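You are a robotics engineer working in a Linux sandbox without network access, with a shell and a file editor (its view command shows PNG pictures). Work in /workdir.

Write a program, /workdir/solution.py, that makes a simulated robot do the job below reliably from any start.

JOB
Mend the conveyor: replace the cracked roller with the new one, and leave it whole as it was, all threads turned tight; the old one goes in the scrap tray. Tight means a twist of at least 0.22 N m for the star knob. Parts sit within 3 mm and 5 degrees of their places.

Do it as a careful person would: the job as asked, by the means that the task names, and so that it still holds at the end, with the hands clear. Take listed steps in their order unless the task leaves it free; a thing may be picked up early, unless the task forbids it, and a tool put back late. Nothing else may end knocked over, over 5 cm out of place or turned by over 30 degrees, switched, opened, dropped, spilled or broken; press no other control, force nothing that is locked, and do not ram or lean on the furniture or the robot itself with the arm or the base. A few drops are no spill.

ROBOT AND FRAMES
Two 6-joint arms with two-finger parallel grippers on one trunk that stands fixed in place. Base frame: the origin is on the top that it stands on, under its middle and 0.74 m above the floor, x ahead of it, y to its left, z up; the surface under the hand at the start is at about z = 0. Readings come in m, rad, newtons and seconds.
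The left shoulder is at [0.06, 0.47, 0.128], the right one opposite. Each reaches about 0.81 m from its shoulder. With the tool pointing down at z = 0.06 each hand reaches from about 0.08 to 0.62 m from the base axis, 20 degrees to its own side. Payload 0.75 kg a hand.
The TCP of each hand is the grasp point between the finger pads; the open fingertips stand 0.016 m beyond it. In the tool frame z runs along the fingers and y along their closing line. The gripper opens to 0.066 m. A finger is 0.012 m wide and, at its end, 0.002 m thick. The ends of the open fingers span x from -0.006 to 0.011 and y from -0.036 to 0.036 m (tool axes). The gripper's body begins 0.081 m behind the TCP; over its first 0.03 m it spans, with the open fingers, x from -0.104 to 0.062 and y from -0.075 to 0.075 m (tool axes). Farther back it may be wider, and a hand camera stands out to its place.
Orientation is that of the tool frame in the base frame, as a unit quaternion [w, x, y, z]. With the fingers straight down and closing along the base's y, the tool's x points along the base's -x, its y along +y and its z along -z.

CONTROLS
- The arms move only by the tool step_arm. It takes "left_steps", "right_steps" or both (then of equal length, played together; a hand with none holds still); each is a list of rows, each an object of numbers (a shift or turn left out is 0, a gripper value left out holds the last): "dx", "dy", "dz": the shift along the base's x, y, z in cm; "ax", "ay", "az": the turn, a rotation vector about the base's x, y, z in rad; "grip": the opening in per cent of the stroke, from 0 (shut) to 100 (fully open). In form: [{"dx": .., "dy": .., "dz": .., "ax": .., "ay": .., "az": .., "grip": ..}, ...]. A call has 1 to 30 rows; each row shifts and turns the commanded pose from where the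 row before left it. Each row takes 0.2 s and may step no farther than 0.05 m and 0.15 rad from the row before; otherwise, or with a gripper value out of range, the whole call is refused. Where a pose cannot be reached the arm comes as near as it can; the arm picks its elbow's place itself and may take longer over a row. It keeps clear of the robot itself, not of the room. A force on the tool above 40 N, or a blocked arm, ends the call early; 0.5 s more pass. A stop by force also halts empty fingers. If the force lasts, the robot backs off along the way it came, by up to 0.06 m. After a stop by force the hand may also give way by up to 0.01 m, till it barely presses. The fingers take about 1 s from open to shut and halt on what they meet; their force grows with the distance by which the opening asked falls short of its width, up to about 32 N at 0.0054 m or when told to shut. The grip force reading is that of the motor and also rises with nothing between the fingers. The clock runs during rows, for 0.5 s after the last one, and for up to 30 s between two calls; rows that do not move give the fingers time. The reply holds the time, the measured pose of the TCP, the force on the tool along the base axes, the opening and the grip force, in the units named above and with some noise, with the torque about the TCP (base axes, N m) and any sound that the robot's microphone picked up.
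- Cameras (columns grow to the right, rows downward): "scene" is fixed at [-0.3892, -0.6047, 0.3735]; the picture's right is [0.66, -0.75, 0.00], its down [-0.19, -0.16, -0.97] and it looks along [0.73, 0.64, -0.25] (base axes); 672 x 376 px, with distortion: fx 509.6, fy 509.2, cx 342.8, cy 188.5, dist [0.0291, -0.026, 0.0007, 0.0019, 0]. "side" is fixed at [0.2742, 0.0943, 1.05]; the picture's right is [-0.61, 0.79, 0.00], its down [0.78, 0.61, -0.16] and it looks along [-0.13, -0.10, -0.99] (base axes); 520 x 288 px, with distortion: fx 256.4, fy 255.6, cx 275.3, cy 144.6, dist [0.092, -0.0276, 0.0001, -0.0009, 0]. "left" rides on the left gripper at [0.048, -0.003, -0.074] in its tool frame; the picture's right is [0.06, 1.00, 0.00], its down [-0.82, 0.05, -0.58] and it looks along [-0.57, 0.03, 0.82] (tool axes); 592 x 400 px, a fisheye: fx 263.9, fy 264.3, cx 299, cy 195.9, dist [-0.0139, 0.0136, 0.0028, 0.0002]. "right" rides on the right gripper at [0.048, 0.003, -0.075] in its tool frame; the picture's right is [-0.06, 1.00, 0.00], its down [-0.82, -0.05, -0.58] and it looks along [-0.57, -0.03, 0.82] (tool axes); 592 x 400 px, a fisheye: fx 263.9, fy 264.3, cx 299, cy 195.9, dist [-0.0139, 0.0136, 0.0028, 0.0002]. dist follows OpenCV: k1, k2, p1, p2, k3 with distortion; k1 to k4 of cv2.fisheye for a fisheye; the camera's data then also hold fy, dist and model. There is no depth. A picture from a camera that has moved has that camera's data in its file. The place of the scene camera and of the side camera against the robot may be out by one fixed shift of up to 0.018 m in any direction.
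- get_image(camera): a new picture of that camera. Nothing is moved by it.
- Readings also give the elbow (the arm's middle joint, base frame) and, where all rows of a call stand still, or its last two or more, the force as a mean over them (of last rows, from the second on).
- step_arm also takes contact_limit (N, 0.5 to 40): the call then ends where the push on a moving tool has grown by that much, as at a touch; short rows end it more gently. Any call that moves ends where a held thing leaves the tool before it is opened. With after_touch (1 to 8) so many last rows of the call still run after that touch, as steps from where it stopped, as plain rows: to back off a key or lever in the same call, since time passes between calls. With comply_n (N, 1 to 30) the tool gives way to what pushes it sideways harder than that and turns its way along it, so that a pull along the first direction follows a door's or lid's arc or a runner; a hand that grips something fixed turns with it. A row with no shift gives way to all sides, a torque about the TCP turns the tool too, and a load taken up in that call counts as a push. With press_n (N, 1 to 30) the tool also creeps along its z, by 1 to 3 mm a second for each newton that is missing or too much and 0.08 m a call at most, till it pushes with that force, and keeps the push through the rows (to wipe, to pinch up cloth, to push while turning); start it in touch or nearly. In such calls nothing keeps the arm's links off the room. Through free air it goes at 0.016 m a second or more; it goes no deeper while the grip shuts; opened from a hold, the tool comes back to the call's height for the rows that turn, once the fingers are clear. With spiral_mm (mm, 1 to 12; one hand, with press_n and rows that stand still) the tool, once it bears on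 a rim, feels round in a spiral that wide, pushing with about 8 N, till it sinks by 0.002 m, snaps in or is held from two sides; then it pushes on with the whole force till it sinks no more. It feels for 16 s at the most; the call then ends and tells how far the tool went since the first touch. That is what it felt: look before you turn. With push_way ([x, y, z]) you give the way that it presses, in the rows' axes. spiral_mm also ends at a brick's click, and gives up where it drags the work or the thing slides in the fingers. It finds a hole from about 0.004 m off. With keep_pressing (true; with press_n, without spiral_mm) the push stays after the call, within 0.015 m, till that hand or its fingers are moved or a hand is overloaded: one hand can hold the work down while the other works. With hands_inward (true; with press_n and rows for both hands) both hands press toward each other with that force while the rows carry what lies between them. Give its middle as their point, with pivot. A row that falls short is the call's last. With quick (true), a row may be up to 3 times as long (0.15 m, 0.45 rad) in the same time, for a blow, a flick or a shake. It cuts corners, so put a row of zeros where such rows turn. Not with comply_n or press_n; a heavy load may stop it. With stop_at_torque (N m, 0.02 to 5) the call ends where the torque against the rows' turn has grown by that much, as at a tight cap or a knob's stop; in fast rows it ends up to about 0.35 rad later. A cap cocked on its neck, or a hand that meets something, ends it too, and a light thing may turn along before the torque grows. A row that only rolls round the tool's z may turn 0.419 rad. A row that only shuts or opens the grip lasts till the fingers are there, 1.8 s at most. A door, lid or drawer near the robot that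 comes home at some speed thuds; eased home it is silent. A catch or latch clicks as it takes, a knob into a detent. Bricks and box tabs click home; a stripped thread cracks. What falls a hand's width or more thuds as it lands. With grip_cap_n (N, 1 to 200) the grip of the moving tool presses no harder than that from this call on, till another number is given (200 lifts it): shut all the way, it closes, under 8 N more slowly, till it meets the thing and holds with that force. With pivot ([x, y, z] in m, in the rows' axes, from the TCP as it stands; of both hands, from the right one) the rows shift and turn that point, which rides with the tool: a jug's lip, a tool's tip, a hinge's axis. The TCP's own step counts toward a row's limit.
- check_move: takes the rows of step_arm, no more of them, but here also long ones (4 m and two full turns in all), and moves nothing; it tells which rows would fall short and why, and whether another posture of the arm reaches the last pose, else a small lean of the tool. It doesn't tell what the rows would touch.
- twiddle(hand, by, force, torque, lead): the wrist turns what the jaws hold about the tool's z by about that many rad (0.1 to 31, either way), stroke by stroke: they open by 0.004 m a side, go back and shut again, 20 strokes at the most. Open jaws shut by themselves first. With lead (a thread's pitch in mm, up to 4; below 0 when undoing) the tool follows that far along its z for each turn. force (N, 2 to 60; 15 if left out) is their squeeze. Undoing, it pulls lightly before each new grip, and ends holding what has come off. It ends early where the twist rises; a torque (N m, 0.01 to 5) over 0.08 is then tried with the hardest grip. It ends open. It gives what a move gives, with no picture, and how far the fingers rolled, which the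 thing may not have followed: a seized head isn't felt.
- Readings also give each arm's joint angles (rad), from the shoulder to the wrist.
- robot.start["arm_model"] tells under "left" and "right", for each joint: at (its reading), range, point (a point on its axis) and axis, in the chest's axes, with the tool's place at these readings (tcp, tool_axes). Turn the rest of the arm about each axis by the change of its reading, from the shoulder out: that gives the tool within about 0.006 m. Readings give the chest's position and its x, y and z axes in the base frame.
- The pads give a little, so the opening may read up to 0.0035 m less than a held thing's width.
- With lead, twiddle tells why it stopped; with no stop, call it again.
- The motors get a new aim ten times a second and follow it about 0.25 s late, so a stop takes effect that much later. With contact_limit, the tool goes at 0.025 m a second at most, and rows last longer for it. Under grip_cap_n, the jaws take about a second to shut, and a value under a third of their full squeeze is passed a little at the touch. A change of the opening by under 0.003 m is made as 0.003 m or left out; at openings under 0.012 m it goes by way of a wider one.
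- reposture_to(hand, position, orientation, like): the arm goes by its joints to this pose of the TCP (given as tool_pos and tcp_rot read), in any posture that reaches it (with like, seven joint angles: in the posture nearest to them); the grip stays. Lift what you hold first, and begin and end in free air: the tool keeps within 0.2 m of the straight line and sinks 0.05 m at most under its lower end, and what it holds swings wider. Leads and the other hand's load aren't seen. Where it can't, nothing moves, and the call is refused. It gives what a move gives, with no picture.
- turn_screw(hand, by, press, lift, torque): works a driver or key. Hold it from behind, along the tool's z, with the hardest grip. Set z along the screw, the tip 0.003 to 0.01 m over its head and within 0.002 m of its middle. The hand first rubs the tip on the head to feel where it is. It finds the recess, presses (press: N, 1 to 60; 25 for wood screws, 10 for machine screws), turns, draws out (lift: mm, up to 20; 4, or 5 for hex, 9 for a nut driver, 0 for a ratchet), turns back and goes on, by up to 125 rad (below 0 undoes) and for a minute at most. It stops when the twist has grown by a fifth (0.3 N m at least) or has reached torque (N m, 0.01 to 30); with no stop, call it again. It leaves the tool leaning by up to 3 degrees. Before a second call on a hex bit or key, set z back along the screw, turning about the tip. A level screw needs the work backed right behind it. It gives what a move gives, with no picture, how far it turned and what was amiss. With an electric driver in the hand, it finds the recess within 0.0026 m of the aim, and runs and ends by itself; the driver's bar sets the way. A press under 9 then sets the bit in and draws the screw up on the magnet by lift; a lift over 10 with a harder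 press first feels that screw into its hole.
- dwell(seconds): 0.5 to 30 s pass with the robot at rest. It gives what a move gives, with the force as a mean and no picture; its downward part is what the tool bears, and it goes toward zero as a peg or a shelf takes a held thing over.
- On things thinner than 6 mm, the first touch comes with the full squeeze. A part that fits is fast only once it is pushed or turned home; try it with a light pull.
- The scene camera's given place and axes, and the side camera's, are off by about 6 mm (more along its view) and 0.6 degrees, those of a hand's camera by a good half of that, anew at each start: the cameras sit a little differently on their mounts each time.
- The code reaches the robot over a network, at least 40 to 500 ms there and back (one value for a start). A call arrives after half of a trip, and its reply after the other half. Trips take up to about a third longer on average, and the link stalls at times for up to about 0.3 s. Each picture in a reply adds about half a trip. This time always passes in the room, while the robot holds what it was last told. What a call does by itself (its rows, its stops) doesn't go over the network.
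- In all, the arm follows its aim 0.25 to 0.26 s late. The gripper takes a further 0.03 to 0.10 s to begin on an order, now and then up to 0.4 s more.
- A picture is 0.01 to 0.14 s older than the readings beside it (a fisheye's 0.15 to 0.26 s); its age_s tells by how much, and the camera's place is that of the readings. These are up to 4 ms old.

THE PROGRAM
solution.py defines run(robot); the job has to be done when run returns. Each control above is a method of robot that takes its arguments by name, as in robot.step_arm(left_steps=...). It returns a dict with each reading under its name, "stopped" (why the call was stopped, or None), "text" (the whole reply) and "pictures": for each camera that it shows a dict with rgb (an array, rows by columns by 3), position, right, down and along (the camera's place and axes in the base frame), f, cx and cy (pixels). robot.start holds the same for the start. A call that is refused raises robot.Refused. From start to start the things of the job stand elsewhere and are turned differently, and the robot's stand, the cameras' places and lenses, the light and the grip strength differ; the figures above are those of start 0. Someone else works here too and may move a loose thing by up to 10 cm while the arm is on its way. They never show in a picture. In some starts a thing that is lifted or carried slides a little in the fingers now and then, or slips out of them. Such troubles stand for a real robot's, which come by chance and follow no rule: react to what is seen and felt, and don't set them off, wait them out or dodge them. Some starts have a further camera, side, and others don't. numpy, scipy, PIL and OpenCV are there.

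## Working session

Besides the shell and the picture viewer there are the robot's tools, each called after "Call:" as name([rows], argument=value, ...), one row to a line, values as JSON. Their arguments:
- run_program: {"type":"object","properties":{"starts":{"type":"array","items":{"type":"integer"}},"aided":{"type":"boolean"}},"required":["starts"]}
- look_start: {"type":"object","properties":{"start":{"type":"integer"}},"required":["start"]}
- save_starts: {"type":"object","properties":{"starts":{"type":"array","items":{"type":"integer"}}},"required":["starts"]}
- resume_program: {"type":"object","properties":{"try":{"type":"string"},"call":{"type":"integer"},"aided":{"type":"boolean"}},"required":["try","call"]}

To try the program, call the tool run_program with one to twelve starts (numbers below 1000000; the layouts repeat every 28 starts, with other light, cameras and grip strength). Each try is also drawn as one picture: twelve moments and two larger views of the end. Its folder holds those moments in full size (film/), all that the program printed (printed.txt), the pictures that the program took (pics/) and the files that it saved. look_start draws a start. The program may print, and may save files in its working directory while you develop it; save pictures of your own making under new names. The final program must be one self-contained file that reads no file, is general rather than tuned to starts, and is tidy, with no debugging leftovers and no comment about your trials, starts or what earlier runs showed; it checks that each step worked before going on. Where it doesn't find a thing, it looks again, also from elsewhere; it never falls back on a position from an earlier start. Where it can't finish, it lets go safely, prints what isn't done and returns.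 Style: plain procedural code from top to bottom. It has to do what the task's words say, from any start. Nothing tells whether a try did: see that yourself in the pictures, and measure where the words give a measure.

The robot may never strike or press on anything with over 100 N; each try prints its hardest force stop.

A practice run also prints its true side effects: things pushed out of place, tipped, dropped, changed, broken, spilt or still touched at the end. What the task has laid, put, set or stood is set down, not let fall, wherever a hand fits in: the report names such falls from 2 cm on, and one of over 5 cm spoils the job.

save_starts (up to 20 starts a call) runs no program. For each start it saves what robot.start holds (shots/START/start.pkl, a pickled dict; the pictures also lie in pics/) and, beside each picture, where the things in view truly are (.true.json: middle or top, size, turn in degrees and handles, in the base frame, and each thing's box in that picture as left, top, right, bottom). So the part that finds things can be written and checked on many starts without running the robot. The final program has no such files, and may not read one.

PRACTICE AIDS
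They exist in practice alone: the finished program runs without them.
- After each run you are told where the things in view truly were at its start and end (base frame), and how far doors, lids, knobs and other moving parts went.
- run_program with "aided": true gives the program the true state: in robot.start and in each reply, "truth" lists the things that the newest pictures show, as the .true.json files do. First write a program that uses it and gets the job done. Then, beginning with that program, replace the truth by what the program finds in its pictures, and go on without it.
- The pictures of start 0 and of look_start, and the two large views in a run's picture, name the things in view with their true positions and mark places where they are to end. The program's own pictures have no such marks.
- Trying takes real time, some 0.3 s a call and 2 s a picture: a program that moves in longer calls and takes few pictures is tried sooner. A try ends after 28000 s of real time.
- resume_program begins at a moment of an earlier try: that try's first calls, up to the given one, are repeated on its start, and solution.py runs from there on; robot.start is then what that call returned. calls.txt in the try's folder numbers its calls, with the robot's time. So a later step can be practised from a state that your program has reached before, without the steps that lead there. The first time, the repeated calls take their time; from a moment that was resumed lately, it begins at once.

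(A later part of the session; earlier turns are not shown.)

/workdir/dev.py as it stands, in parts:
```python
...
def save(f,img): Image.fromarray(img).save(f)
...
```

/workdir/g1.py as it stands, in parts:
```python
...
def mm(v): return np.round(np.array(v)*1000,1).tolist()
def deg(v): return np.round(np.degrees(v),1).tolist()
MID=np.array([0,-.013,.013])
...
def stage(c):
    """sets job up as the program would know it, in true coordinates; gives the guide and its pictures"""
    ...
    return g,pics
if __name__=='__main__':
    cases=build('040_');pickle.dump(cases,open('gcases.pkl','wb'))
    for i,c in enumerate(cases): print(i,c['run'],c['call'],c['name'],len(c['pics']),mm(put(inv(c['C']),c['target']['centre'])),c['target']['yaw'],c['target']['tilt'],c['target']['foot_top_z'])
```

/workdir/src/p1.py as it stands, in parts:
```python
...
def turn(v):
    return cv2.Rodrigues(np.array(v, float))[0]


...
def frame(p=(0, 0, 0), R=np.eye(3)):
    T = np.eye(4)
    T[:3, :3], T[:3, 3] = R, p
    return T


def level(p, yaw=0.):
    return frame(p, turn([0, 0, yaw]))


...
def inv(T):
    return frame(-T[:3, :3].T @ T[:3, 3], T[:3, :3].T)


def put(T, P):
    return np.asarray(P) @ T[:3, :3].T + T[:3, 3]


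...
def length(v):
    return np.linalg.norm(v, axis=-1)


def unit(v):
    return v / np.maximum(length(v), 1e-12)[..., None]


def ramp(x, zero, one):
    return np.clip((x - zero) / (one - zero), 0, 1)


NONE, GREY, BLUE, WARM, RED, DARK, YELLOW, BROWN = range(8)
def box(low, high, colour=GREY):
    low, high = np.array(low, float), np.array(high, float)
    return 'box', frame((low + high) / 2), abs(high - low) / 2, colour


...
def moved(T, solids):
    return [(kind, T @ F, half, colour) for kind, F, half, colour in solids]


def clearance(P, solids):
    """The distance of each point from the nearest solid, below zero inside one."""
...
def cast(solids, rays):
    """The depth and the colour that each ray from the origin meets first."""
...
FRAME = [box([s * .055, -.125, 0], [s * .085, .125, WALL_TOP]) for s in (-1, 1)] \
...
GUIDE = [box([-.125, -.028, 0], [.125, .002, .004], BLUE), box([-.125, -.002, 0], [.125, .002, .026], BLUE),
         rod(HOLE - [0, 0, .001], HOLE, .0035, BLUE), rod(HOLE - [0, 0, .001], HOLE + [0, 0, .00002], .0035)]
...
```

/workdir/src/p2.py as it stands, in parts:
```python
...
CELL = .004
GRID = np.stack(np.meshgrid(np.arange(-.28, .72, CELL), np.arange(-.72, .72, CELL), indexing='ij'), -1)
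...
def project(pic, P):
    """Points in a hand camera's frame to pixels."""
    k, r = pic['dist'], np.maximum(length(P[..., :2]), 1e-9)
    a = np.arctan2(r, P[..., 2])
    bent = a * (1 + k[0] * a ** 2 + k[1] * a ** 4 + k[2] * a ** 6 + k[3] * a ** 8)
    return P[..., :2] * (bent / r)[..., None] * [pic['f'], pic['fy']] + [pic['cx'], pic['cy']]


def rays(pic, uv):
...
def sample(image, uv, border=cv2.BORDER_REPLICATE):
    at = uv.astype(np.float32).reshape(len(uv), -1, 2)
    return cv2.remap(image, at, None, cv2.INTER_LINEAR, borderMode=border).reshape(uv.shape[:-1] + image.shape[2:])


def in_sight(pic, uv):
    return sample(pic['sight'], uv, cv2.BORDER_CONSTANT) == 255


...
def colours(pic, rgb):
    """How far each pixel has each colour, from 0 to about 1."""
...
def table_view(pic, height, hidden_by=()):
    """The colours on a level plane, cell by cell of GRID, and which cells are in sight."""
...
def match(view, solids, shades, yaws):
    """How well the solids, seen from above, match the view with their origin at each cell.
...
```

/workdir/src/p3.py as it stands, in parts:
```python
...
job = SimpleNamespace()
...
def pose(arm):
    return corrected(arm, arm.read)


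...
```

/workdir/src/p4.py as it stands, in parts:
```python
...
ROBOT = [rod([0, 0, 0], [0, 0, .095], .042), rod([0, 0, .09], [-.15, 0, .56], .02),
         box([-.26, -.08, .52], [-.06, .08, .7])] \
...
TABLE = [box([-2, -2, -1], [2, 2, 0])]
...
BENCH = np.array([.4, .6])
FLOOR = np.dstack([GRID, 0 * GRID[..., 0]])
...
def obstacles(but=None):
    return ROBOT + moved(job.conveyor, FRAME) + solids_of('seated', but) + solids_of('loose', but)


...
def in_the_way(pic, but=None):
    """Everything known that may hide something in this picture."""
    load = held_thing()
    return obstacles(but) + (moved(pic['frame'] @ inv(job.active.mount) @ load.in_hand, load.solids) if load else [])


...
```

```bash
cd /workdir && cat > g2.py <<'E'
exec(open('g1.py').read().split("if __name__")[0])
TENTED = frame([0,0,.02113], turn([-2.44, 0, 0]))
def height_map():
    P = FLOOR.reshape(-1, 3) - [0, 0, 90]
    depth = cast(moved(frame([0, 0, -90]), TABLE + obstacles()[len(ROBOT):]), unit(P))[0]
    return cv2.erode((90 + depth * unit(P)[:, 2]).reshape(GRID.shape[:2]).astype(np.float32), np.ones((4, 4)))
SECTION = moved(frame(-MID), GUIDE[:2])
EDGES = np.array([[x, y, z] for x in np.linspace(-.125, .125, 32) for y, z in ((.015, -.013), (.015, .013), (-.015, -.013))])
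def blue_rays(pic):
    uv = np.mgrid[:pic['rgb'].shape[1]:3, :pic['rgb'].shape[0]:3].reshape(2, -1).T
    uv = uv[in_sight(pic, uv)]
    ray, eye = rays(pic, uv) @ pic['frame'][:3, :3].T, pic['frame'][:3, 3]
    depth, met = cast(moved(frame(-eye), in_the_way(pic)), ray)
    blue = ramp(colours(pic, sample(pic['image'], uv))[:, BLUE], .3, .7)
    return eye, ray[met != BLUE], depth[met != BLUE], blue[met != BLUE]
def fit_area(view, ground, T, free):
    eye, ray, depth, blue = view
    def worth(T):
        covered = cast(moved(frame(-eye) @ T, SECTION), ray)[0] < depth + .004
        P = put(T, EDGES)
        gaps = (P[:, 2] - sample(ground, (P[:, 1::-1] - GRID[0, 0, ::-1]) / CELL)).reshape(2, -1).min(1)
        return blue[covered].sum() / (np.maximum(blue, covered).sum() + 20) - K * abs(gaps).sum()
    best = worth(T)
    for step in (.016, .008, .004, .002, .001):
        x, away = T[:3, 0], unit(T[:3, 3] - eye)
        side = unit(np.cross(x, away))
        moves = [np.r_[v, 0, 0, 0] for v in (side / 2, 2 * x, 2 * away)] + [np.r_[0, 0, 0, v] for v in (5 * away, 10 * side, 25 * x * free)]
        for d in [s * step * d for d in moves for s in (1, -1) if d.any()]:
            for _ in range(4):
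                F = frame(T[:3, 3] + d[:3], turn(d[3:]) @ T[:3, :3])
                w = worth(F)
                if w <= best: break
                T, best = F, w
    return best, T
K=2
def guesses_for(pics, thing, floor):
    local = abs(put(inv(job.conveyor), FLOOR)[..., :2])
    possible = (local < [.1, .25]).all(-1) if floor else (local < BENCH + .02).all(-1) & (clearance(FLOOR + [0, 0, .01], moved(job.conveyor, FRAME)) > .005)
    distance = length(GRID - thing.pose[:2, 3])
    cost, guesses = np.where(possible & (distance < .4), np.minimum(distance, .25), 9), []
    for pic in pics:
        hidden_by = [s for s in in_the_way(pic) if not floor or s[3] == thing.colour]
        view = table_view(pic, floor + .013, hidden_by)[0]
        scores, yaws = match(view, thing.solids, {thing.colour: thing.sought}, thing.yaws)
        for _ in range(2):
            cell = np.unravel_index((scores - cost).argmax(), scores.shape)
            if scores[cell] > .2:
                guesses.append((scores[cell] - cost[cell], pic, level(np.r_[GRID[cell], floor], yaws[cell])))
            scores[length(GRID - GRID[cell]) < .13] = 0
    return guesses
def find(pics, g):
    ground = height_map(); out = []
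    for floor in (0, .055):
        for score, pic, G in guesses_for(pics, g, floor):
            eye, ray, depth, blue = pic.setdefault('blue', blue_rays(pic))
            G = G @ frame(MID)
            near = cast(moved(frame(-eye) @ G, [box([-.22, -.04, -.03], [.22, .04, .03])]), ray)[1] > 0
            view = eye, ray[near], depth[near], blue[near]
            for kind, a in (('guide', 0), ('fallen', -np.pi / 2), ('tent', -2.44)):
                for end in (0, np.pi):
                    for pitch in (0, .3, -.3) if floor else (0,):
                        T = G @ frame([0, 0, -.01 * (kind == 'tent')], turn([0, pitch, 0]) @ turn([0, 0, end]) @ turn([a, 0, 0]))
                        w, T = fit_area(view, ground, T, floor > 0)
                        out.append((w, kind if not floor else 'lean-'+kind, T, score))
    return sorted(out, key=lambda o: -o[0])
if __name__=='__main__':
    cases=pickle.load(open('gcases.pkl','rb'))
    for i in map(int,sys.argv[1:]):
        c=cases[i];g,pics=stage(c);t0=time.time()
        out=find(pics[:1],g);seen=[]
        print(i,'tilt',c['target']['tilt'],'z',c['target']['centre'][2],'loc',pics[0]['located'],'%.1fs'%(time.time()-t0),flush=True)
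        for w,kind,T,score in out:
            k=kind[:4]
            if k in seen: continue
            seen.append(k)
            print('    %-11s %.3f sc %.2f'%(kind,w,score),mm(T[:3,3]-c['target']['centre']),'tilt',deg(np.arccos(T[2,2])),'pitch',deg(np.arcsin(T[2,0])))
E
(python3 g2.py 0 23 32 35 38 46 61 64 67 69 71 > a.txt &  python3 g2.py 27 45 1 2 9 11 13 26 29 34 53 60 > b.txt; wait); cat a.txt b.txt
```

```text
0 tilt 50 z 0.073 loc True 7.1s
    lean-fallen 0.946 sc 0.27 [-0.6, 3.2, -3.4] tilt 50.8 pitch 0.6
    fallen      0.925 sc 0.26 [-1.4, -7.4, -4.5] tilt 92.2 pitch 5.9
    tent        0.857 sc 0.11 [-2.1, -28.7, 6.6] tilt 128.9 pitch -23.4
    guide       0.795 sc 0.11 [1.7, -78.0, -4.3] tilt 29.1 pitch 28.2
23 tilt 0 z 0.074 loc True 5.4s
    lean-tent   0.936 sc 0.07 [-11.8, -47.3, 6.1] tilt 127.7 pitch -0.4
    guide       0.909 sc 0.15 [2.9, -71.1, -0.6] tilt 5.4 pitch 5.4
    fallen      0.904 sc 0.15 [2.4, -74.4, 0.2] tilt 87.1 pitch -17.1
    tent        0.902 sc 0.15 [-12.6, -53.7, 3.2] tilt 141.8 pitch 3.7
32 tilt 38 z 0.07 loc False 7.6s
    lean-fallen 0.971 sc 0.27 [0.5, 2.0, 0.2] tilt 49.9 pitch 0.4
    tent        0.823 sc 0.33 [3.6, -37.3, 15.6] tilt 131.0 pitch -27.6
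    guide       0.819 sc 0.33 [-2.4, -19.7, 13.4] tilt 12.5 pitch -12.5
    fallen      0.817 sc 0.33 [0.1, -14.2, 9.6] tilt 90.8 pitch 8.3
35 tilt 20 z 0.043 loc True 6.4s
    lean-fallen 0.965 sc 0.15 [0.6, 0.5, -1.7] tilt 18.2 pitch -12.3
    guide       0.818 sc 0.17 [6.9, -2.2, -20.2] tilt 2.4 pitch -2.4
    fallen      0.796 sc 0.17 [3.8, -2.5, -14.6] tilt 89.8 pitch 6.6
    tent        0.792 sc 0.17 [10.9, 27.2, 45.7] tilt 137.6 pitch -14.9
38 tilt 90 z 0.051 loc True 7.2s
    fallen      0.931 sc 0.22 [0.4, 1.6, 0.5] tilt 89.4 pitch -13.3
    lean-fallen 0.927 sc 0.57 [-1.9, 1.9, -1.1] tilt 78.5 pitch -14.7
    tent        0.889 sc 0.70 [-10.1, 1.7, -3.6] tilt 138.0 pitch 15.3
    guide       0.859 sc 0.22 [2.3, -9.2, -5.4] tilt 15.1 pitch 15.1
46 tilt 90 z 0.076 loc True 4.0s
    fallen      0.827 sc 0.26 [-0.7, -0.7, -0.3] tilt 90.1 pitch 0.0
    lean-fallen 0.823 sc 0.41 [-0.5, -2.5, -2.3] tilt 84.3 pitch -0.3
    guide       0.780 sc 0.26 [1.0, -0.2, -3.9] tilt 0.8 pitch 0.8
    tent        0.771 sc 0.26 [-11.3, 4.4, -5.8] tilt 139.8 pitch 0.3
61 tilt 63 z 0.074 loc True 5.6s
    lean-fallen 0.931 sc 0.37 [1.6, 2.0, -2.9] tilt 81.5 pitch 4.0
    fallen      0.174 sc 0.09 [59.4, 53.2, -59.6] tilt 90.2 pitch 0.0
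    guide       0.174 sc 0.09 [54.6, 60.6, -59.6] tilt 0.7 pitch -0.7
    tent        0.170 sc 0.23 [39.8, 62.0, -54.5] tilt 139.8 pitch 0.0
64 tilt 0 z 0.074 loc True 6.9s
    lean-tent   0.932 sc 0.28 [19.8, 6.4, -6.2] tilt 157.3 pitch 0.1
    guide       0.513 sc 0.04 [213.2, -163.0, -64.4] tilt 5.0 pitch -5.0
    tent        0.462 sc 0.04 [201.7, -146.7, -55.6] tilt 139.8 pitch -9.0
    fallen      0.458 sc 0.04 [217.9, -156.7, -66.1] tilt 89.0 pitch 10.0
67 tilt 0 z 0.074 loc True 5.0s
    lean-tent   0.926 sc 0.16 [-18.8, -0.1, 5.7] tilt 145.5 pitch 0.9
    guide       0.495 sc 0.07 [231.8, -178.4, -61.2] tilt 1.2 pitch -1.2
    fallen      0.444 sc 0.07 [220.8, -171.4, -59.7] tilt 90.8 pitch 0.8
    tent        0.421 sc 0.08 [218.1, -169.9, -53.2] tilt 142.2 pitch 0.7
69 tilt 90 z 0.076 loc False 7.6s
    lean-fallen 0.943 sc 0.25 [-2.4, -5.0, -2.2] tilt 87.4 pitch -0.1
    fallen      0.937 sc 0.31 [-2.3, 4.6, 1.5] tilt 91.5 pitch 3.7
    guide       0.867 sc 0.31 [-0.2, -4.9, -2.7] tilt 2.9 pitch 1.8
    tent        0.851 sc 0.44 [-14.3, -9.3, -2.0] tilt 140.2 pitch 2.2
71 tilt 0 z 0.063 loc True 6.9s
    lean-tent   0.928 sc 0.23 [-0.3, 10.2, 10.1] tilt 120.4 pitch -1.9
    guide       0.496 sc 0.07 [184.8, -140.7, -50.5] tilt 8.6 pitch -8.6
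    fallen      0.455 sc 0.07 [180.1, -151.6, -52.6] tilt 89.9 pitch 0.4
    tent        0.433 sc 0.07 [165.6, -130.2, -43.4] tilt 139.9 pitch -4.9
27 tilt 140 z 0.003 loc True 2.1s
    guide       0.898 sc 0.27 [3.0, -5.0, 9.9] tilt 0.0 pitch 0.0
    fallen      0.851 sc 0.83 [5.0, 3.8, 17.6] tilt 90.0 pitch 2.3
    tent        0.849 sc 0.27 [-0.8, 10.4, 26.7] tilt 139.5 pitch 4.6
45 tilt 140 z 0.003 loc True 6.4s
    tent        0.939 sc 0.28 [-12.7, -9.1, 20.9] tilt 139.9 pitch -2.5
    lean-guide  0.930 sc 0.12 [-12.7, 1.3, 18.8] tilt 52.5 pitch -1.0
    fallen      0.884 sc 0.28 [-9.8, 2.2, 11.9] tilt 89.7 pitch 0.1
    guide       0.858 sc 0.28 [-8.1, 1.6, 10.5] tilt 2.1 pitch 0.7
1 tilt 0 z 0.013 loc True 2.2s
    guide       0.851 sc 0.73 [-1.1, 1.0, -0.1] tilt 0.1 pitch -0.1
    tent        0.827 sc 0.26 [4.7, -22.6, 16.6] tilt 139.3 pitch -5.8
    fallen      0.827 sc 0.73 [-0.2, 3.0, 2.0] tilt 90.0 pitch 0.1
2 tilt 90 z 0.015 loc True 2.2s
    tent        0.937 sc 0.26 [8.1, -12.5, 6.6] tilt 139.8 pitch 0.8
    fallen      0.937 sc 0.26 [3.1, 2.0, -1.8] tilt 90.1 pitch 0.3
    guide       0.920 sc 0.26 [4.7, 0.1, 0.5] tilt 2.4 pitch 0.8
9 tilt 90 z 0.015 loc True 2.0s
    fallen      0.724 sc 0.41 [0.2, 1.6, 0.2] tilt 89.7 pitch 0.2
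    guide       0.711 sc 0.41 [-2.3, 1.7, -1.6] tilt 0.3 pitch 0.2
    tent        0.679 sc 0.41 [-7.9, -3.8, 4.8] tilt 140.1 pitch 0.3
11 tilt 0 z 0.013 loc True 2.3s
    guide       0.867 sc 0.70 [0.5, 2.9, -0.0] tilt 1.2 pitch 1.2
    tent        0.822 sc 0.22 [8.2, -8.5, 12.3] tilt 140.1 pitch 2.4
    fallen      0.817 sc 0.22 [1.6, 1.9, 5.9] tilt 89.9 pitch -1.7
13 tilt 90 z 0.015 loc True 2.0s
    fallen      0.941 sc 0.30 [1.8, 0.5, 1.7] tilt 90.0 pitch -1.1
    guide       0.927 sc 0.30 [2.3, -1.2, -2.2] tilt 0.1 pitch -0.1
    tent        0.907 sc 0.30 [-0.2, -24.8, 16.3] tilt 139.5 pitch -5.1
26 tilt 0 z 0.013 loc True 2.1s
    guide       0.930 sc 0.21 [0.8, -0.1, 0.1] tilt 0.1 pitch 0.1
    fallen      0.907 sc 0.21 [-1.3, 0.2, 4.0] tilt 90.1 pitch -1.1
    tent        0.905 sc 0.21 [5.1, -10.9, 11.2] tilt 139.6 pitch 1.6
29 tilt 0 z 0.013 loc False 2.0s
    guide       0.955 sc 0.23 [15.8, 13.5, 0.9] tilt 0.1 pitch -0.1
    tent        0.896 sc 0.23 [6.6, 28.4, 5.2] tilt 139.8 pitch 0.0
    fallen      0.849 sc 0.23 [14.3, 11.3, 8.3] tilt 90.0 pitch -2.2
34 tilt 0 z 0.013 loc False 2.0s
    guide       0.941 sc 0.26 [23.1, 25.7, 0.2] tilt 2.7 pitch -0.1
    tent        0.929 sc 0.68 [5.4, 29.9, 6.2] tilt 140.2 pitch 0.4
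    fallen      0.924 sc 0.26 [23.6, 22.9, 5.8] tilt 92.6 pitch 1.6
53 tilt 90 z 0.015 loc True 3.3s
    guide       0.883 sc 0.22 [-6.9, -0.4, -0.7] tilt 0.8 pitch -0.8
    fallen      0.862 sc 0.22 [-4.7, -3.6, 6.7] tilt 89.7 pitch 2.7
    tent        0.827 sc 0.22 [5.9, -0.0, 1.5] tilt 140.0 pitch -0.3
    lean-tent   0.284 sc 0.03 [322.1, -95.8, 4.8] tilt 174.4 pitch -2.6
60 tilt 0 z 0.013 loc True 2.4s
    guide       0.953 sc 0.32 [-0.4, -1.6, 1.7] tilt 0.4 pitch -0.4
    fallen      0.896 sc 0.32 [-2.7, -0.8, 7.3] tilt 89.9 pitch -1.8
    tent        0.885 sc 0.32 [0.9, -15.0, 18.4] tilt 139.8 pitch -5.4
```

```bash
cd /workdir && python3 - <<'E'
s=open('g2.py').read()
s=s.replace("-2.44","2.44")
s=s.replace("""def fit_area(view, ground, T, free):
    eye, ray, depth, blue = view
    def worth(T):
        covered = cast(moved(frame(-eye) @ T, SECTION), ray)[0] < depth + .004
""","""def fit_area(views, ground, T, free):
    eye = views[0][0]
    blue = np.concatenate([v[3] for v in views])
    def worth(T):
        covered = np.concatenate([cast(moved(frame(-eye) @ T, SECTION), ray)[0] < depth + .004 for eye, ray, depth, _ in views])
""")
s=s.replace("""        for score, pic, G in guesses_for(pics, g, floor):
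            eye, ray, depth, blue = pic.setdefault('blue', blue_rays(pic))
            G = G @ frame(MID)
            near = cast(moved(frame(-eye) @ G, [box([-.22, -.04, -.03], [.22, .04, .03])]), ray)[1] > 0
            view = eye, ray[near], depth[near], blue[near]
""","""        for score, pic, G in sorted(guesses_for(pics, g, floor),key=lambda g:-g[0])[:2]:
            G = G @ frame(MID); view=[]
            for eye, ray, depth, blue in V:
                near = cast(moved(frame(-eye) @ G, [box([-.22, -.04, -.04], [.22, .04, .04])]), ray)[1] > 0
                view.append((eye, ray[near], depth[near], blue[near]))
""")
s=s.replace("ground = height_map(); out = []","ground = height_map(); out = []; V=[blue_rays(p) for p in pics]")
s=s.replace("out=find(pics[:1],g)","pics=[p for p in pics if p['located']][:int(os.environ.get('N',1))] or pics[:1];out=find(pics,g)").replace("pics[0]['located']","[p['located'] for p in pics]")
open('g2.py','w').write(s)
E
(N=1 python3 g2.py 0 23 32 35 38 46 61 64 67 69 71 27 45 > a.txt &  N=3 python3 g2.py 0 23 32 35 38 46 61 64 67 69 71 27 45 > b.txt; wait); grep -A1 tilt.*loc a.txt | grep -v '^--'; echo;  grep -A2 tilt.*loc b.txt| grep -v '^--'
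```

```text
0 tilt 50 z 0.073 loc [True] 7.8s
    lean-tent   0.938 sc 0.27 [3.7, 7.0, -11.6] tilt 137.9 pitch -0.4
23 tilt 0 z 0.074 loc [True] 5.6s
    lean-fallen 0.930 sc 0.47 [-13.2, -46.6, 3.8] tilt 139.0 pitch 2.1
32 tilt 38 z 0.07 loc [True] 6.5s
    lean-guide  0.976 sc 0.25 [0.0, 0.9, -0.6] tilt 37.1 pitch -0.1
35 tilt 20 z 0.043 loc [True] 6.0s
    lean-fallen 0.964 sc 0.15 [0.6, 0.5, -1.7] tilt 18.2 pitch -12.3
38 tilt 90 z 0.051 loc [True] 6.4s
    fallen      0.930 sc 0.22 [0.4, 1.6, 0.5] tilt 89.4 pitch -13.3
46 tilt 90 z 0.076 loc [True] 5.2s
    fallen      0.827 sc 0.26 [-0.7, -0.7, -0.3] tilt 90.1 pitch 0.0
61 tilt 63 z 0.074 loc [True] 4.5s
    lean-fallen 0.917 sc 0.37 [1.6, 2.0, -2.9] tilt 81.5 pitch 4.0
64 tilt 0 z 0.074 loc [True] 5.4s
    lean-tent   0.906 sc 0.28 [25.7, -5.8, -12.2] tilt 97.1 pitch -8.2
67 tilt 0 z 0.074 loc [True] 3.9s
    lean-tent   0.927 sc 0.16 [2.3, -15.4, -19.7] tilt 117.9 pitch -0.9
69 tilt 90 z 0.076 loc [True] 6.3s
    lean-fallen 0.950 sc 0.22 [-0.3, -2.5, -0.5] tilt 89.8 pitch -0.2
71 tilt 0 z 0.063 loc [True] 5.4s
    lean-fallen 0.905 sc 0.23 [-5.7, 0.6, 0.5] tilt 102.9 pitch -0.6
27 tilt 140 z 0.003 loc [True] 1.7s
    tent        0.966 sc 0.83 [-1.0, 1.0, 0.2] tilt 139.7 pitch 1.1
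45 tilt 140 z 0.003 loc [True] 5.0s
    tent        0.947 sc 0.78 [-2.4, 1.6, -3.0] tilt 140.0 pitch -0.7

0 tilt 50 z 0.073 loc [True, True, True] 19.8s
    lean-guide  0.961 sc 0.67 [-1.0, 0.7, -0.8] tilt 32.3 pitch 1.1
    fallen      0.927 sc 0.26 [0.4, -2.4, -8.9] tilt 90.0 pitch 2.7
23 tilt 0 z 0.074 loc [True, True] 8.2s
    guide       0.938 sc 0.15 [0.5, -11.9, 0.7] tilt 1.8 pitch 1.8
    lean-fallen 0.930 sc 0.81 [-0.3, -4.2, 1.0] tilt 80.8 pitch -2.1
32 tilt 38 z 0.07 loc [True] 5.4s
    lean-guide  0.976 sc 0.25 [0.0, 0.9, -0.6] tilt 37.1 pitch -0.1
    guide       0.948 sc 0.17 [2.6, 5.6, -2.7] tilt 0.1 pitch 0.0
35 tilt 20 z 0.043 loc [True, True] 13.1s
    lean-fallen 0.951 sc 0.48 [0.0, 1.9, 2.8] tilt 67.5 pitch 11.0
    guide       0.882 sc 0.45 [-0.3, 1.4, -0.1] tilt 13.2 pitch -13.1
38 tilt 90 z 0.051 loc [True, True, True] 20.4s
    lean-fallen 0.936 sc 0.58 [-0.1, 1.8, -2.1] tilt 84.7 pitch -15.5
    fallen      0.931 sc 0.70 [-0.1, 1.2, -1.0] tilt 89.6 pitch -16.5
46 tilt 90 z 0.076 loc [True, True, True] 23.8s
    lean-fallen 0.913 sc 0.72 [-0.9, 1.3, -4.3] tilt 85.8 pitch 0.1
    tent        0.858 sc 0.26 [-5.6, -1.0, -15.3] tilt 139.6 pitch 0.8
61 tilt 63 z 0.074 loc [True, True] 12.6s
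    lean-fallen 0.953 sc 0.40 [-0.5, 1.0, -0.7] tilt 61.5 pitch 3.8
    fallen      0.098 sc 0.23 [54.4, 77.0, -58.9] tilt 90.0 pitch 0.3
64 tilt 0 z 0.074 loc [True, True, True] 16.3s
    lean-fallen 0.869 sc 0.86 [26.0, -4.0, -5.9] tilt 85.8 pitch -1.1
    guide       0.364 sc 0.04 [192.8, -176.5, -51.9] tilt 5.7 pitch 5.7
67 tilt 0 z 0.074 loc [True, True] 10.9s
    lean-guide  0.924 sc 0.43 [0.1, -4.0, -1.4] tilt 1.2 pitch -0.3
    guide       0.906 sc 0.30 [-0.1, -0.9, -1.9] tilt 4.7 pitch -1.1
69 tilt 90 z 0.076 loc [True] 6.1s
    lean-fallen 0.950 sc 0.22 [-0.3, -2.5, -0.5] tilt 89.8 pitch -0.2
    fallen      0.947 sc 0.41 [0.0, 0.7, -0.5] tilt 90.8 pitch 0.2
71 tilt 0 z 0.063 loc [True, True] 10.0s
    lean-tent   0.914 sc 0.81 [-1.9, 5.3, -18.2] tilt 175.3 pitch -2.2
    guide       0.320 sc 0.07 [167.8, -159.6, -43.9] tilt 2.8 pitch 2.8
27 tilt 140 z 0.003 loc [True, True, True] 3.8s
    tent        0.964 sc 0.91 [-0.0, 1.0, -0.2] tilt 139.7 pitch 1.1
    guide       0.832 sc 0.91 [3.2, 5.8, 17.3] tilt 3.4 pitch -3.4
45 tilt 140 z 0.003 loc [True] 4.9s
    tent        0.947 sc 0.78 [-2.4, 1.6, -3.0] tilt 140.0 pitch -0.7
    fallen      0.885 sc 0.28 [-9.8, 2.2, 11.9] tilt 89.7 pitch 0.1
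```

```bash
cd /workdir && cat > g3.py <<'E'
exec(open('g2.py').read().split("if __name__")[0].replace('exec(open(\'g1.py\').read().split("','exec(open(\'g1.py\').read().split("if __name__")[0])#') if 0 else open('g2.py').read().rsplit("if __name__",1)[0])
cases=pickle.load(open('gcases.pkl','rb'));ims=[]
for i in (64,71):
    c=cases[i];g,pics=stage(c);t=c['target']
    T=level(t['centre'],np.radians(t['yaw']+180))
    ground=height_map();P=put(T,EDGES)
    print(i,(P[:, 2] - sample(ground, (P[:, 1::-1] - GRID[0, 0, ::-1]) / CELL)).reshape(2, -1).min(1))
    V=[blue_rays(p) for p in pics];view=[]
    for p,(eye, ray, depth, blue) in zip(pics,V):
        near = cast(moved(frame(-eye) @ T, [box([-.22, -.04, -.04], [.22, .04, .04])]), ray)[1] > 0
        view.append((eye, ray[near], depth[near], blue[near]))
        cov=cast(moved(frame(-eye) @ T, SECTION), ray)[0] < depth + .004
        im=p['rgb'].copy();uv=project(p,ray@p['frame'][:3,:3])
        for a,b,k,n in zip(np.round(uv).astype(int),blue,cov,near):
            if n and (b>.5)!=k: cv2.circle(im,tuple(a),1,(255,0,0) if k else (0,255,0),-1)
        ims.append(im)
    w,F=fit_area(view,ground,T,1);print(w,mm(F[:3,3]-T[:3,3]))
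    for o in find(pics,g)[:6]: print('   ',o[1],round(o[0],3),round(o[3],2),mm(o[2][:3,3]-T[:3,3]))
while len(ims)%3: ims.append(ims[0]*0)
Image.fromarray(np.vstack([np.hstack(ims[i:i+3]) for i in range(0,len(ims),3)])).save('v/m.png')
E
python3 g3.py
```

```text
64 [0.00125609 0.00127788]
0.8581455395994149 [27.4, 6.0, 2.0]
    lean-fallen 0.869 0.86 [26.0, -4.0, -5.9]
    lean-tent 0.868 0.86 [30.5, -0.5, -25.3]
    lean-tent 0.867 0.61 [30.2, -2.7, -25.9]
    lean-fallen 0.866 0.61 [25.9, -5.9, -8.1]
    lean-tent 0.865 0.61 [30.3, -5.5, -25.0]
    lean-tent 0.863 0.61 [30.5, -1.9, -28.1]
71 [0.05 0.05]
0.7674555047270978 [0.0, 0.0, 0.0]
    lean-tent 0.914 0.81 [-1.9, 5.3, -18.2]
    lean-tent 0.87 0.81 [2.8, 8.7, -19.0]
    lean-tent 0.868 0.52 [-1.3, 9.4, -16.7]
    lean-tent 0.868 0.52 [3.4, 8.5, -19.3]
    lean-tent 0.863 0.52 [3.1, -3.6, -18.9]
    lean-tent 0.863 0.81 [2.9, -1.9, -18.3]
```

View /workdir/v/m.png

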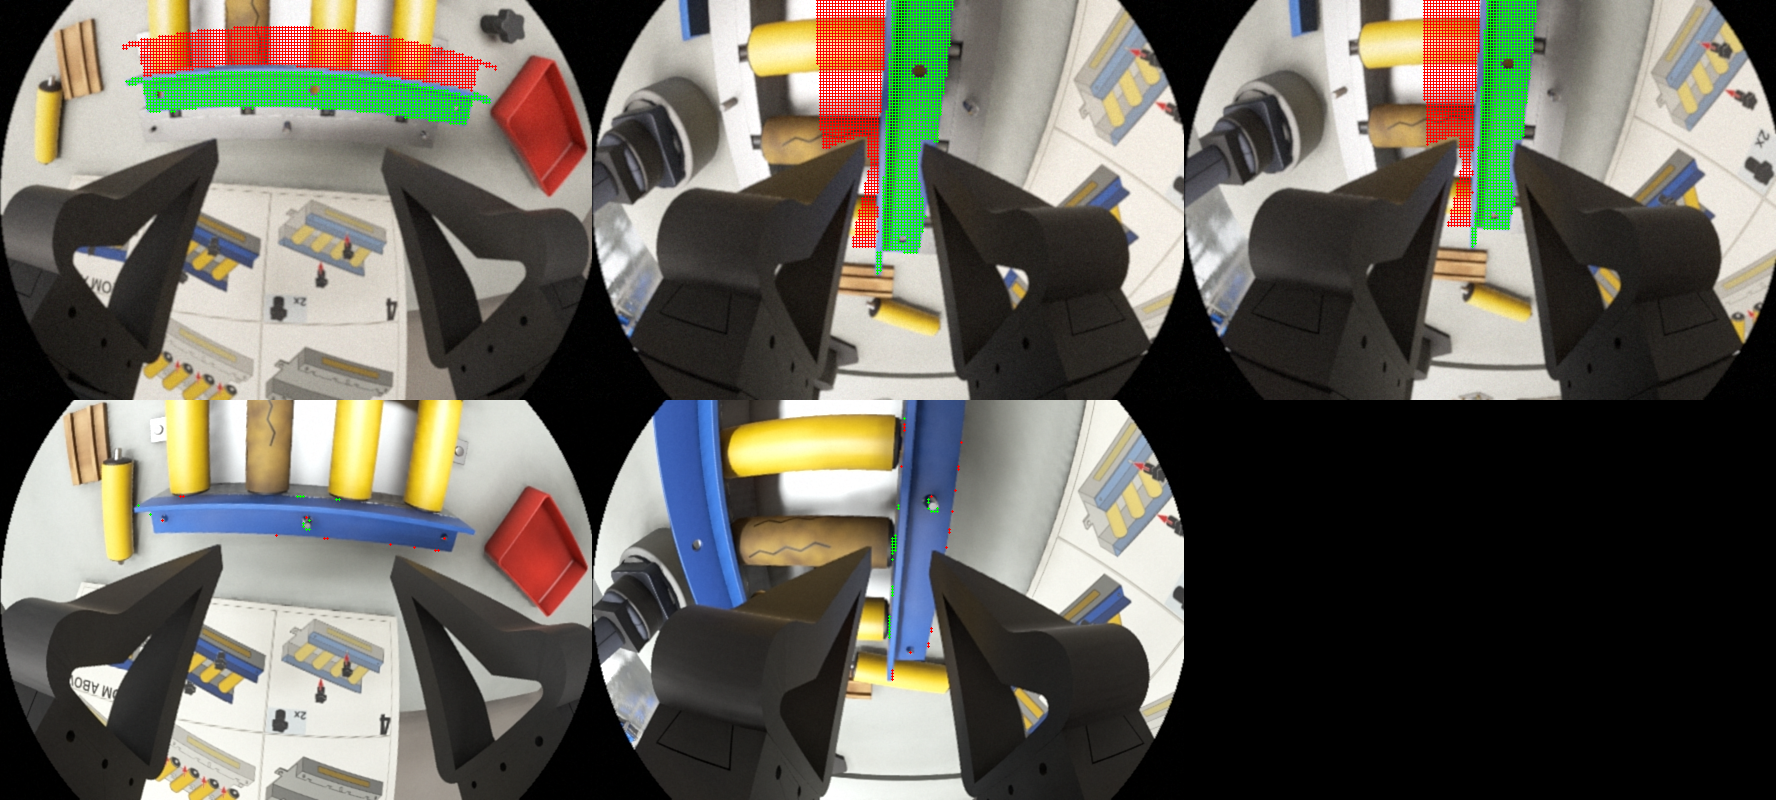

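```bash
cd /workdir; wc -l src/*.py; cat build.sh; cat src/p1.py
```

```text
   47 src/devlib.py
  213 src/p1.py
  232 src/p2.py
  207 src/p3.py
 1045 src/p4.py
   18 src/x1.py
   32 src/x2.py
   16 src/x3.py
   14 src/x4.py
   17 src/x5.py
   16 src/x6.py
   21 src/x7.py
   48 src/x8.py
   49 src/x9.py
 1975 total
#!/bin/bash
# build.sh last.py [try call]
cd /workdir/src
cat p1.py p2.py p3.py $1 devlib.py > ../solution.py
if [ -n "$2" ]; then sed -i "s/^RESUME=None/RESUME=('$2',$3)/" ../solution.py; fi
python3 -m py_compile ../solution.py
"""Mend the conveyor: knobs and guides off, the rollers swapped, guides and knobs on again.

Things are modelled as boxes and rods. They are found by their colour in the hand cameras and then
measured by fitting the model's outline. Fitting the conveyor also tells where the hand truly is.
Lengths are in m, angles in rad; poses are 4 x 4 matrices.
"""
from types import SimpleNamespace

import cv2
import numpy as np
from scipy.spatial.transform import Rotation

cv2.setNumThreads(1)


# ---------------------------------------------------------------- poses and solids

def turn(v):
    return cv2.Rodrigues(np.array(v, float))[0]


def turn_of(R):
    return Rotation.from_matrix(R).as_rotvec()


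def frame(p=(0, 0, 0), R=np.eye(3)):
    T = np.eye(4)
    T[:3, :3], T[:3, 3] = R, p
    return T


def level(p, yaw=0.):
    return frame(p, turn([0, 0, yaw]))


def down(p, yaw=0.):
    """A tool pose with the fingers straight down."""
    return level(p, yaw) @ np.diag([-1., 1, -1, 1])


def raised(T, dz):
    return frame([0, 0, dz]) @ T


def turned(v, pivot):
    R = turn(v)
    return frame(pivot - R @ pivot, R)


def inv(T):
    return frame(-T[:3, :3].T @ T[:3, 3], T[:3, :3].T)


def put(T, P):
    return np.asarray(P) @ T[:3, :3].T + T[:3, 3]


def apart(A, B):
    """The shift and the turn that lead from pose A to pose B."""
    return np.r_[B[:3, 3] - A[:3, 3], turn_of(B[:3, :3] @ A[:3, :3].T)]


def between(A, B, share):
    d = apart(A, B) * share
    return frame(A[:3, 3] + d[:3], turn(d[3:]) @ A[:3, :3])


def heading(T):
    return np.arctan2(T[1, 0], T[0, 0])


def length(v):
    return np.linalg.norm(v, axis=-1)


def unit(v):
    return v / np.maximum(length(v), 1e-12)[..., None]


def ramp(x, zero, one):
    return np.clip((x - zero) / (one - zero), 0, 1)


NONE, GREY, BLUE, WARM, RED, DARK, YELLOW, BROWN = range(8)


def box(low, high, colour=GREY):
    low, high = np.array(low, float), np.array(high, float)
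    return 'box', frame((low + high) / 2), abs(high - low) / 2, colour


def rod(a, b, radius, colour=GREY):
    a, b = np.array(a, float), np.array(b, float)
    R = Rotation.align_vectors([unit(b - a)], [[0, 0, 1]])[0].as_matrix()
    return 'rod', frame((a + b) / 2, R), np.array([radius, radius, length(b - a) / 2]), colour


def moved(T, solids):
    return [(kind, T @ F, half, colour) for kind, F, half, colour in solids]


def clearance(P, solids):
    """The distance of each point from the nearest solid, below zero inside one."""
    nearest = np.ones(P.shape[:-1])
    for kind, F, half, _ in solids:
        p = abs(put(inv(F), P))
        if kind == 'box':
            d = p - half
        else:
            d = np.stack([length(p[..., :2]), p[..., 2]], -1) - half[1:]
        nearest = np.minimum(nearest, length(np.maximum(d, 0)) + np.minimum(d.max(-1), 0))
    return nearest


def cast(solids, rays):
    """The depth and the colour that each ray from the origin meets first."""
    depth, met = np.full(len(rays), np.inf), np.full(len(rays), NONE)
    for kind, F, half, colour in solids:
        o, d = inv(F)[:3, 3], rays @ F[:3, :3]
        d = np.where(abs(d) < 1e-9, 1e-9, d)
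        a, b = (-half - o) / d, (half - o) / d
        near, far = np.minimum(a, b), np.maximum(a, b)
        if kind == 'box':
            enter, leave = near.max(1), far.min(1)
        else:
            a, b = d[:, 0] ** 2 + d[:, 1] ** 2, d[:, :2] @ o[:2]
            square = b * b - a * (o[:2] @ o[:2] - half[0] ** 2)
            root = np.sqrt(np.maximum(square, 0))
            enter = np.where(square > 0, np.maximum((-b - root) / a, near[:, 2]), np.inf)
            leave = np.minimum((-b + root) / a, far[:, 2])
        hit = (enter < leave) & (enter > 0) & (enter < depth)
        depth[hit], met[hit] = enter[hit], colour
    return depth, met


def outline(solids, pitch):
    """Points, directions and colours along the solids' edges, as seen from the origin."""
    points, ways, shades = [], [], []
    for kind, F, half, colour in solids:
        p, t, lines = [], [], []
        if kind == 'box':
            lines = [(np.roll([0, a, b], axis) * half, axis) for axis in range(3) for a in (-1, 1) for b in (-1, 1)]
        else:
            o = inv(F)[:3, 3]
            if length(o[:2]) > 1.02 * half[0]:
                sides = np.arctan2(o[1], o[0]) + np.array([-1, 1]) * np.arccos(half[0] / length(o[:2]))
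                lines = [(np.array([np.cos(a), np.sin(a), 0]) * half, 2) for a in sides]
            a = np.linspace(0, 2 * np.pi, max(8, int(2 * np.pi * half[0] / pitch)), endpoint=False)
            for end in (-1, 1):
                p.append(np.column_stack([np.cos(a), np.sin(a), end + 0 * a]) * half)
                t.append(np.column_stack([-np.sin(a), np.cos(a), 0 * a]))
        for middle, axis in lines:
            n, way = max(1, int(2 * half[axis] / pitch)), np.eye(3)[axis]
            p.append(middle + ((np.arange(n)[:, None] + .5) / n * 2 - 1) * half[axis] * way)
            t.append(np.tile(way, (n, 1)))
        points.append(put(F, np.vstack(p)))
        ways.append(np.vstack(t) @ F[:3, :3].T)
        shades.append(np.full(len(points[-1]), colour))
    return np.vstack(points), np.vstack(ways), np.concatenate(shades)


# ---------------------------------------------------------------- the parts

# The conveyor's frame: origin on the table under its middle, the rollers along x.
WALL_TOP, FLANGE_TOP, AXLE_HEIGHT, STUD_TOP = .050, .054, .046, .066
STUD_X, UPRIGHT_X = .072, .057
SLOTS = (-.09, -.03, .03, .09)
ROLLER_RADIUS, KNOB_HEIGHT = .016, .042
THREAD_PITCH, KNOB_TWIST = .001, .34

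FRAME = [box([s * .055, -.125, 0], [s * .085, .125, WALL_TOP]) for s in (-1, 1)] \
    + [rod([s * STUD_X, 0, WALL_TOP], [s * STUD_X, 0, STUD_TOP], .003) for s in (-1, 1)] \
    + [box([-.014, -.152, 0], [.014, .152, .005], NONE)]
# A guide: origin under the middle of its upright, x along it, the flange towards -y. The rods are the stud's hole.
HOLE = np.array([0, -.015, .004])
GUIDE = [box([-.125, -.028, 0], [.125, .002, .004], BLUE), box([-.125, -.002, 0], [.125, .002, .026], BLUE),
         rod(HOLE - [0, 0, .001], HOLE, .0035, BLUE), rod(HOLE - [0, 0, .001], HOLE + [0, 0, .00002], .0035)]
# A guide that lies on its upright, in a frame on the table under the upright's edge.
TOPPLED = frame([0, -.026, .002], turn([-np.pi / 2, 0, 0]))
# A roller: origin in its middle, x along it.
ROLLER = [rod([-.0502, 0, 0], [.0502, 0, 0], .0159, WARM), rod([-.064, 0, 0], [.064, 0, 0], .004)]
# A knob: origin under its hub.
KNOB = [rod([0, 0, 0], [0, 0, .030], .010, DARK), rod([0, 0, .030], [0, 0, KNOB_HEIGHT], .0124, DARK)] \
    + [moved(level([0, 0, 0], a), [rod([.0115, 0, .030], [.0115, 0, KNOB_HEIGHT], .0049, DARK)])[0]
       for a in np.arange(5) * 2 * np.pi / 5]
TRAY_FLOOR = .004
TRAY = [box([-.09, -.05, 0], [.09, .05, TRAY_FLOOR], RED)] \
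    + [box([s * .087, -.05, 0], [s * .09, .05, .035], RED) for s in (-1, 1)] \
    + [box([-.09, s * .047, 0], [.09, s * .05, .035], RED) for s in (-1, 1)]
CRADLE = [box([-.04, -.03, 0], [.04, .03, .005], BROWN), box([-.04, -.02, 0], [.04, .02, .011], BROWN)]


def tipped(angle):
    """The pose of a knob that is tipped over this far, in a frame on the table under its middle."""
    height = max(r * np.sin(angle) - h * np.cos(angle) for r, h in ((.01, -.0257), (.0142, .0163)))
    return frame([0, 0, height], turn([0, angle, 0])) @ level([0, 0, -.0257], np.pi)


def guide_seat(side):
    return level([side * UPRIGHT_X, 0, WALL_TOP], side * np.pi / 2)


def knob_seat(side):
    return level([side * STUD_X, 0, FLANGE_TOP])


def roller_seat(y):
    return level([0, y, AXLE_HEIGHT])


WHOLE = FRAME + [s for side in (-1, 1) for s in moved(guide_seat(side), GUIDE) + moved(knob_seat(side), KNOB)] \
    + [s for y in SLOTS for s in moved(roller_seat(y), ROLLER)]
```

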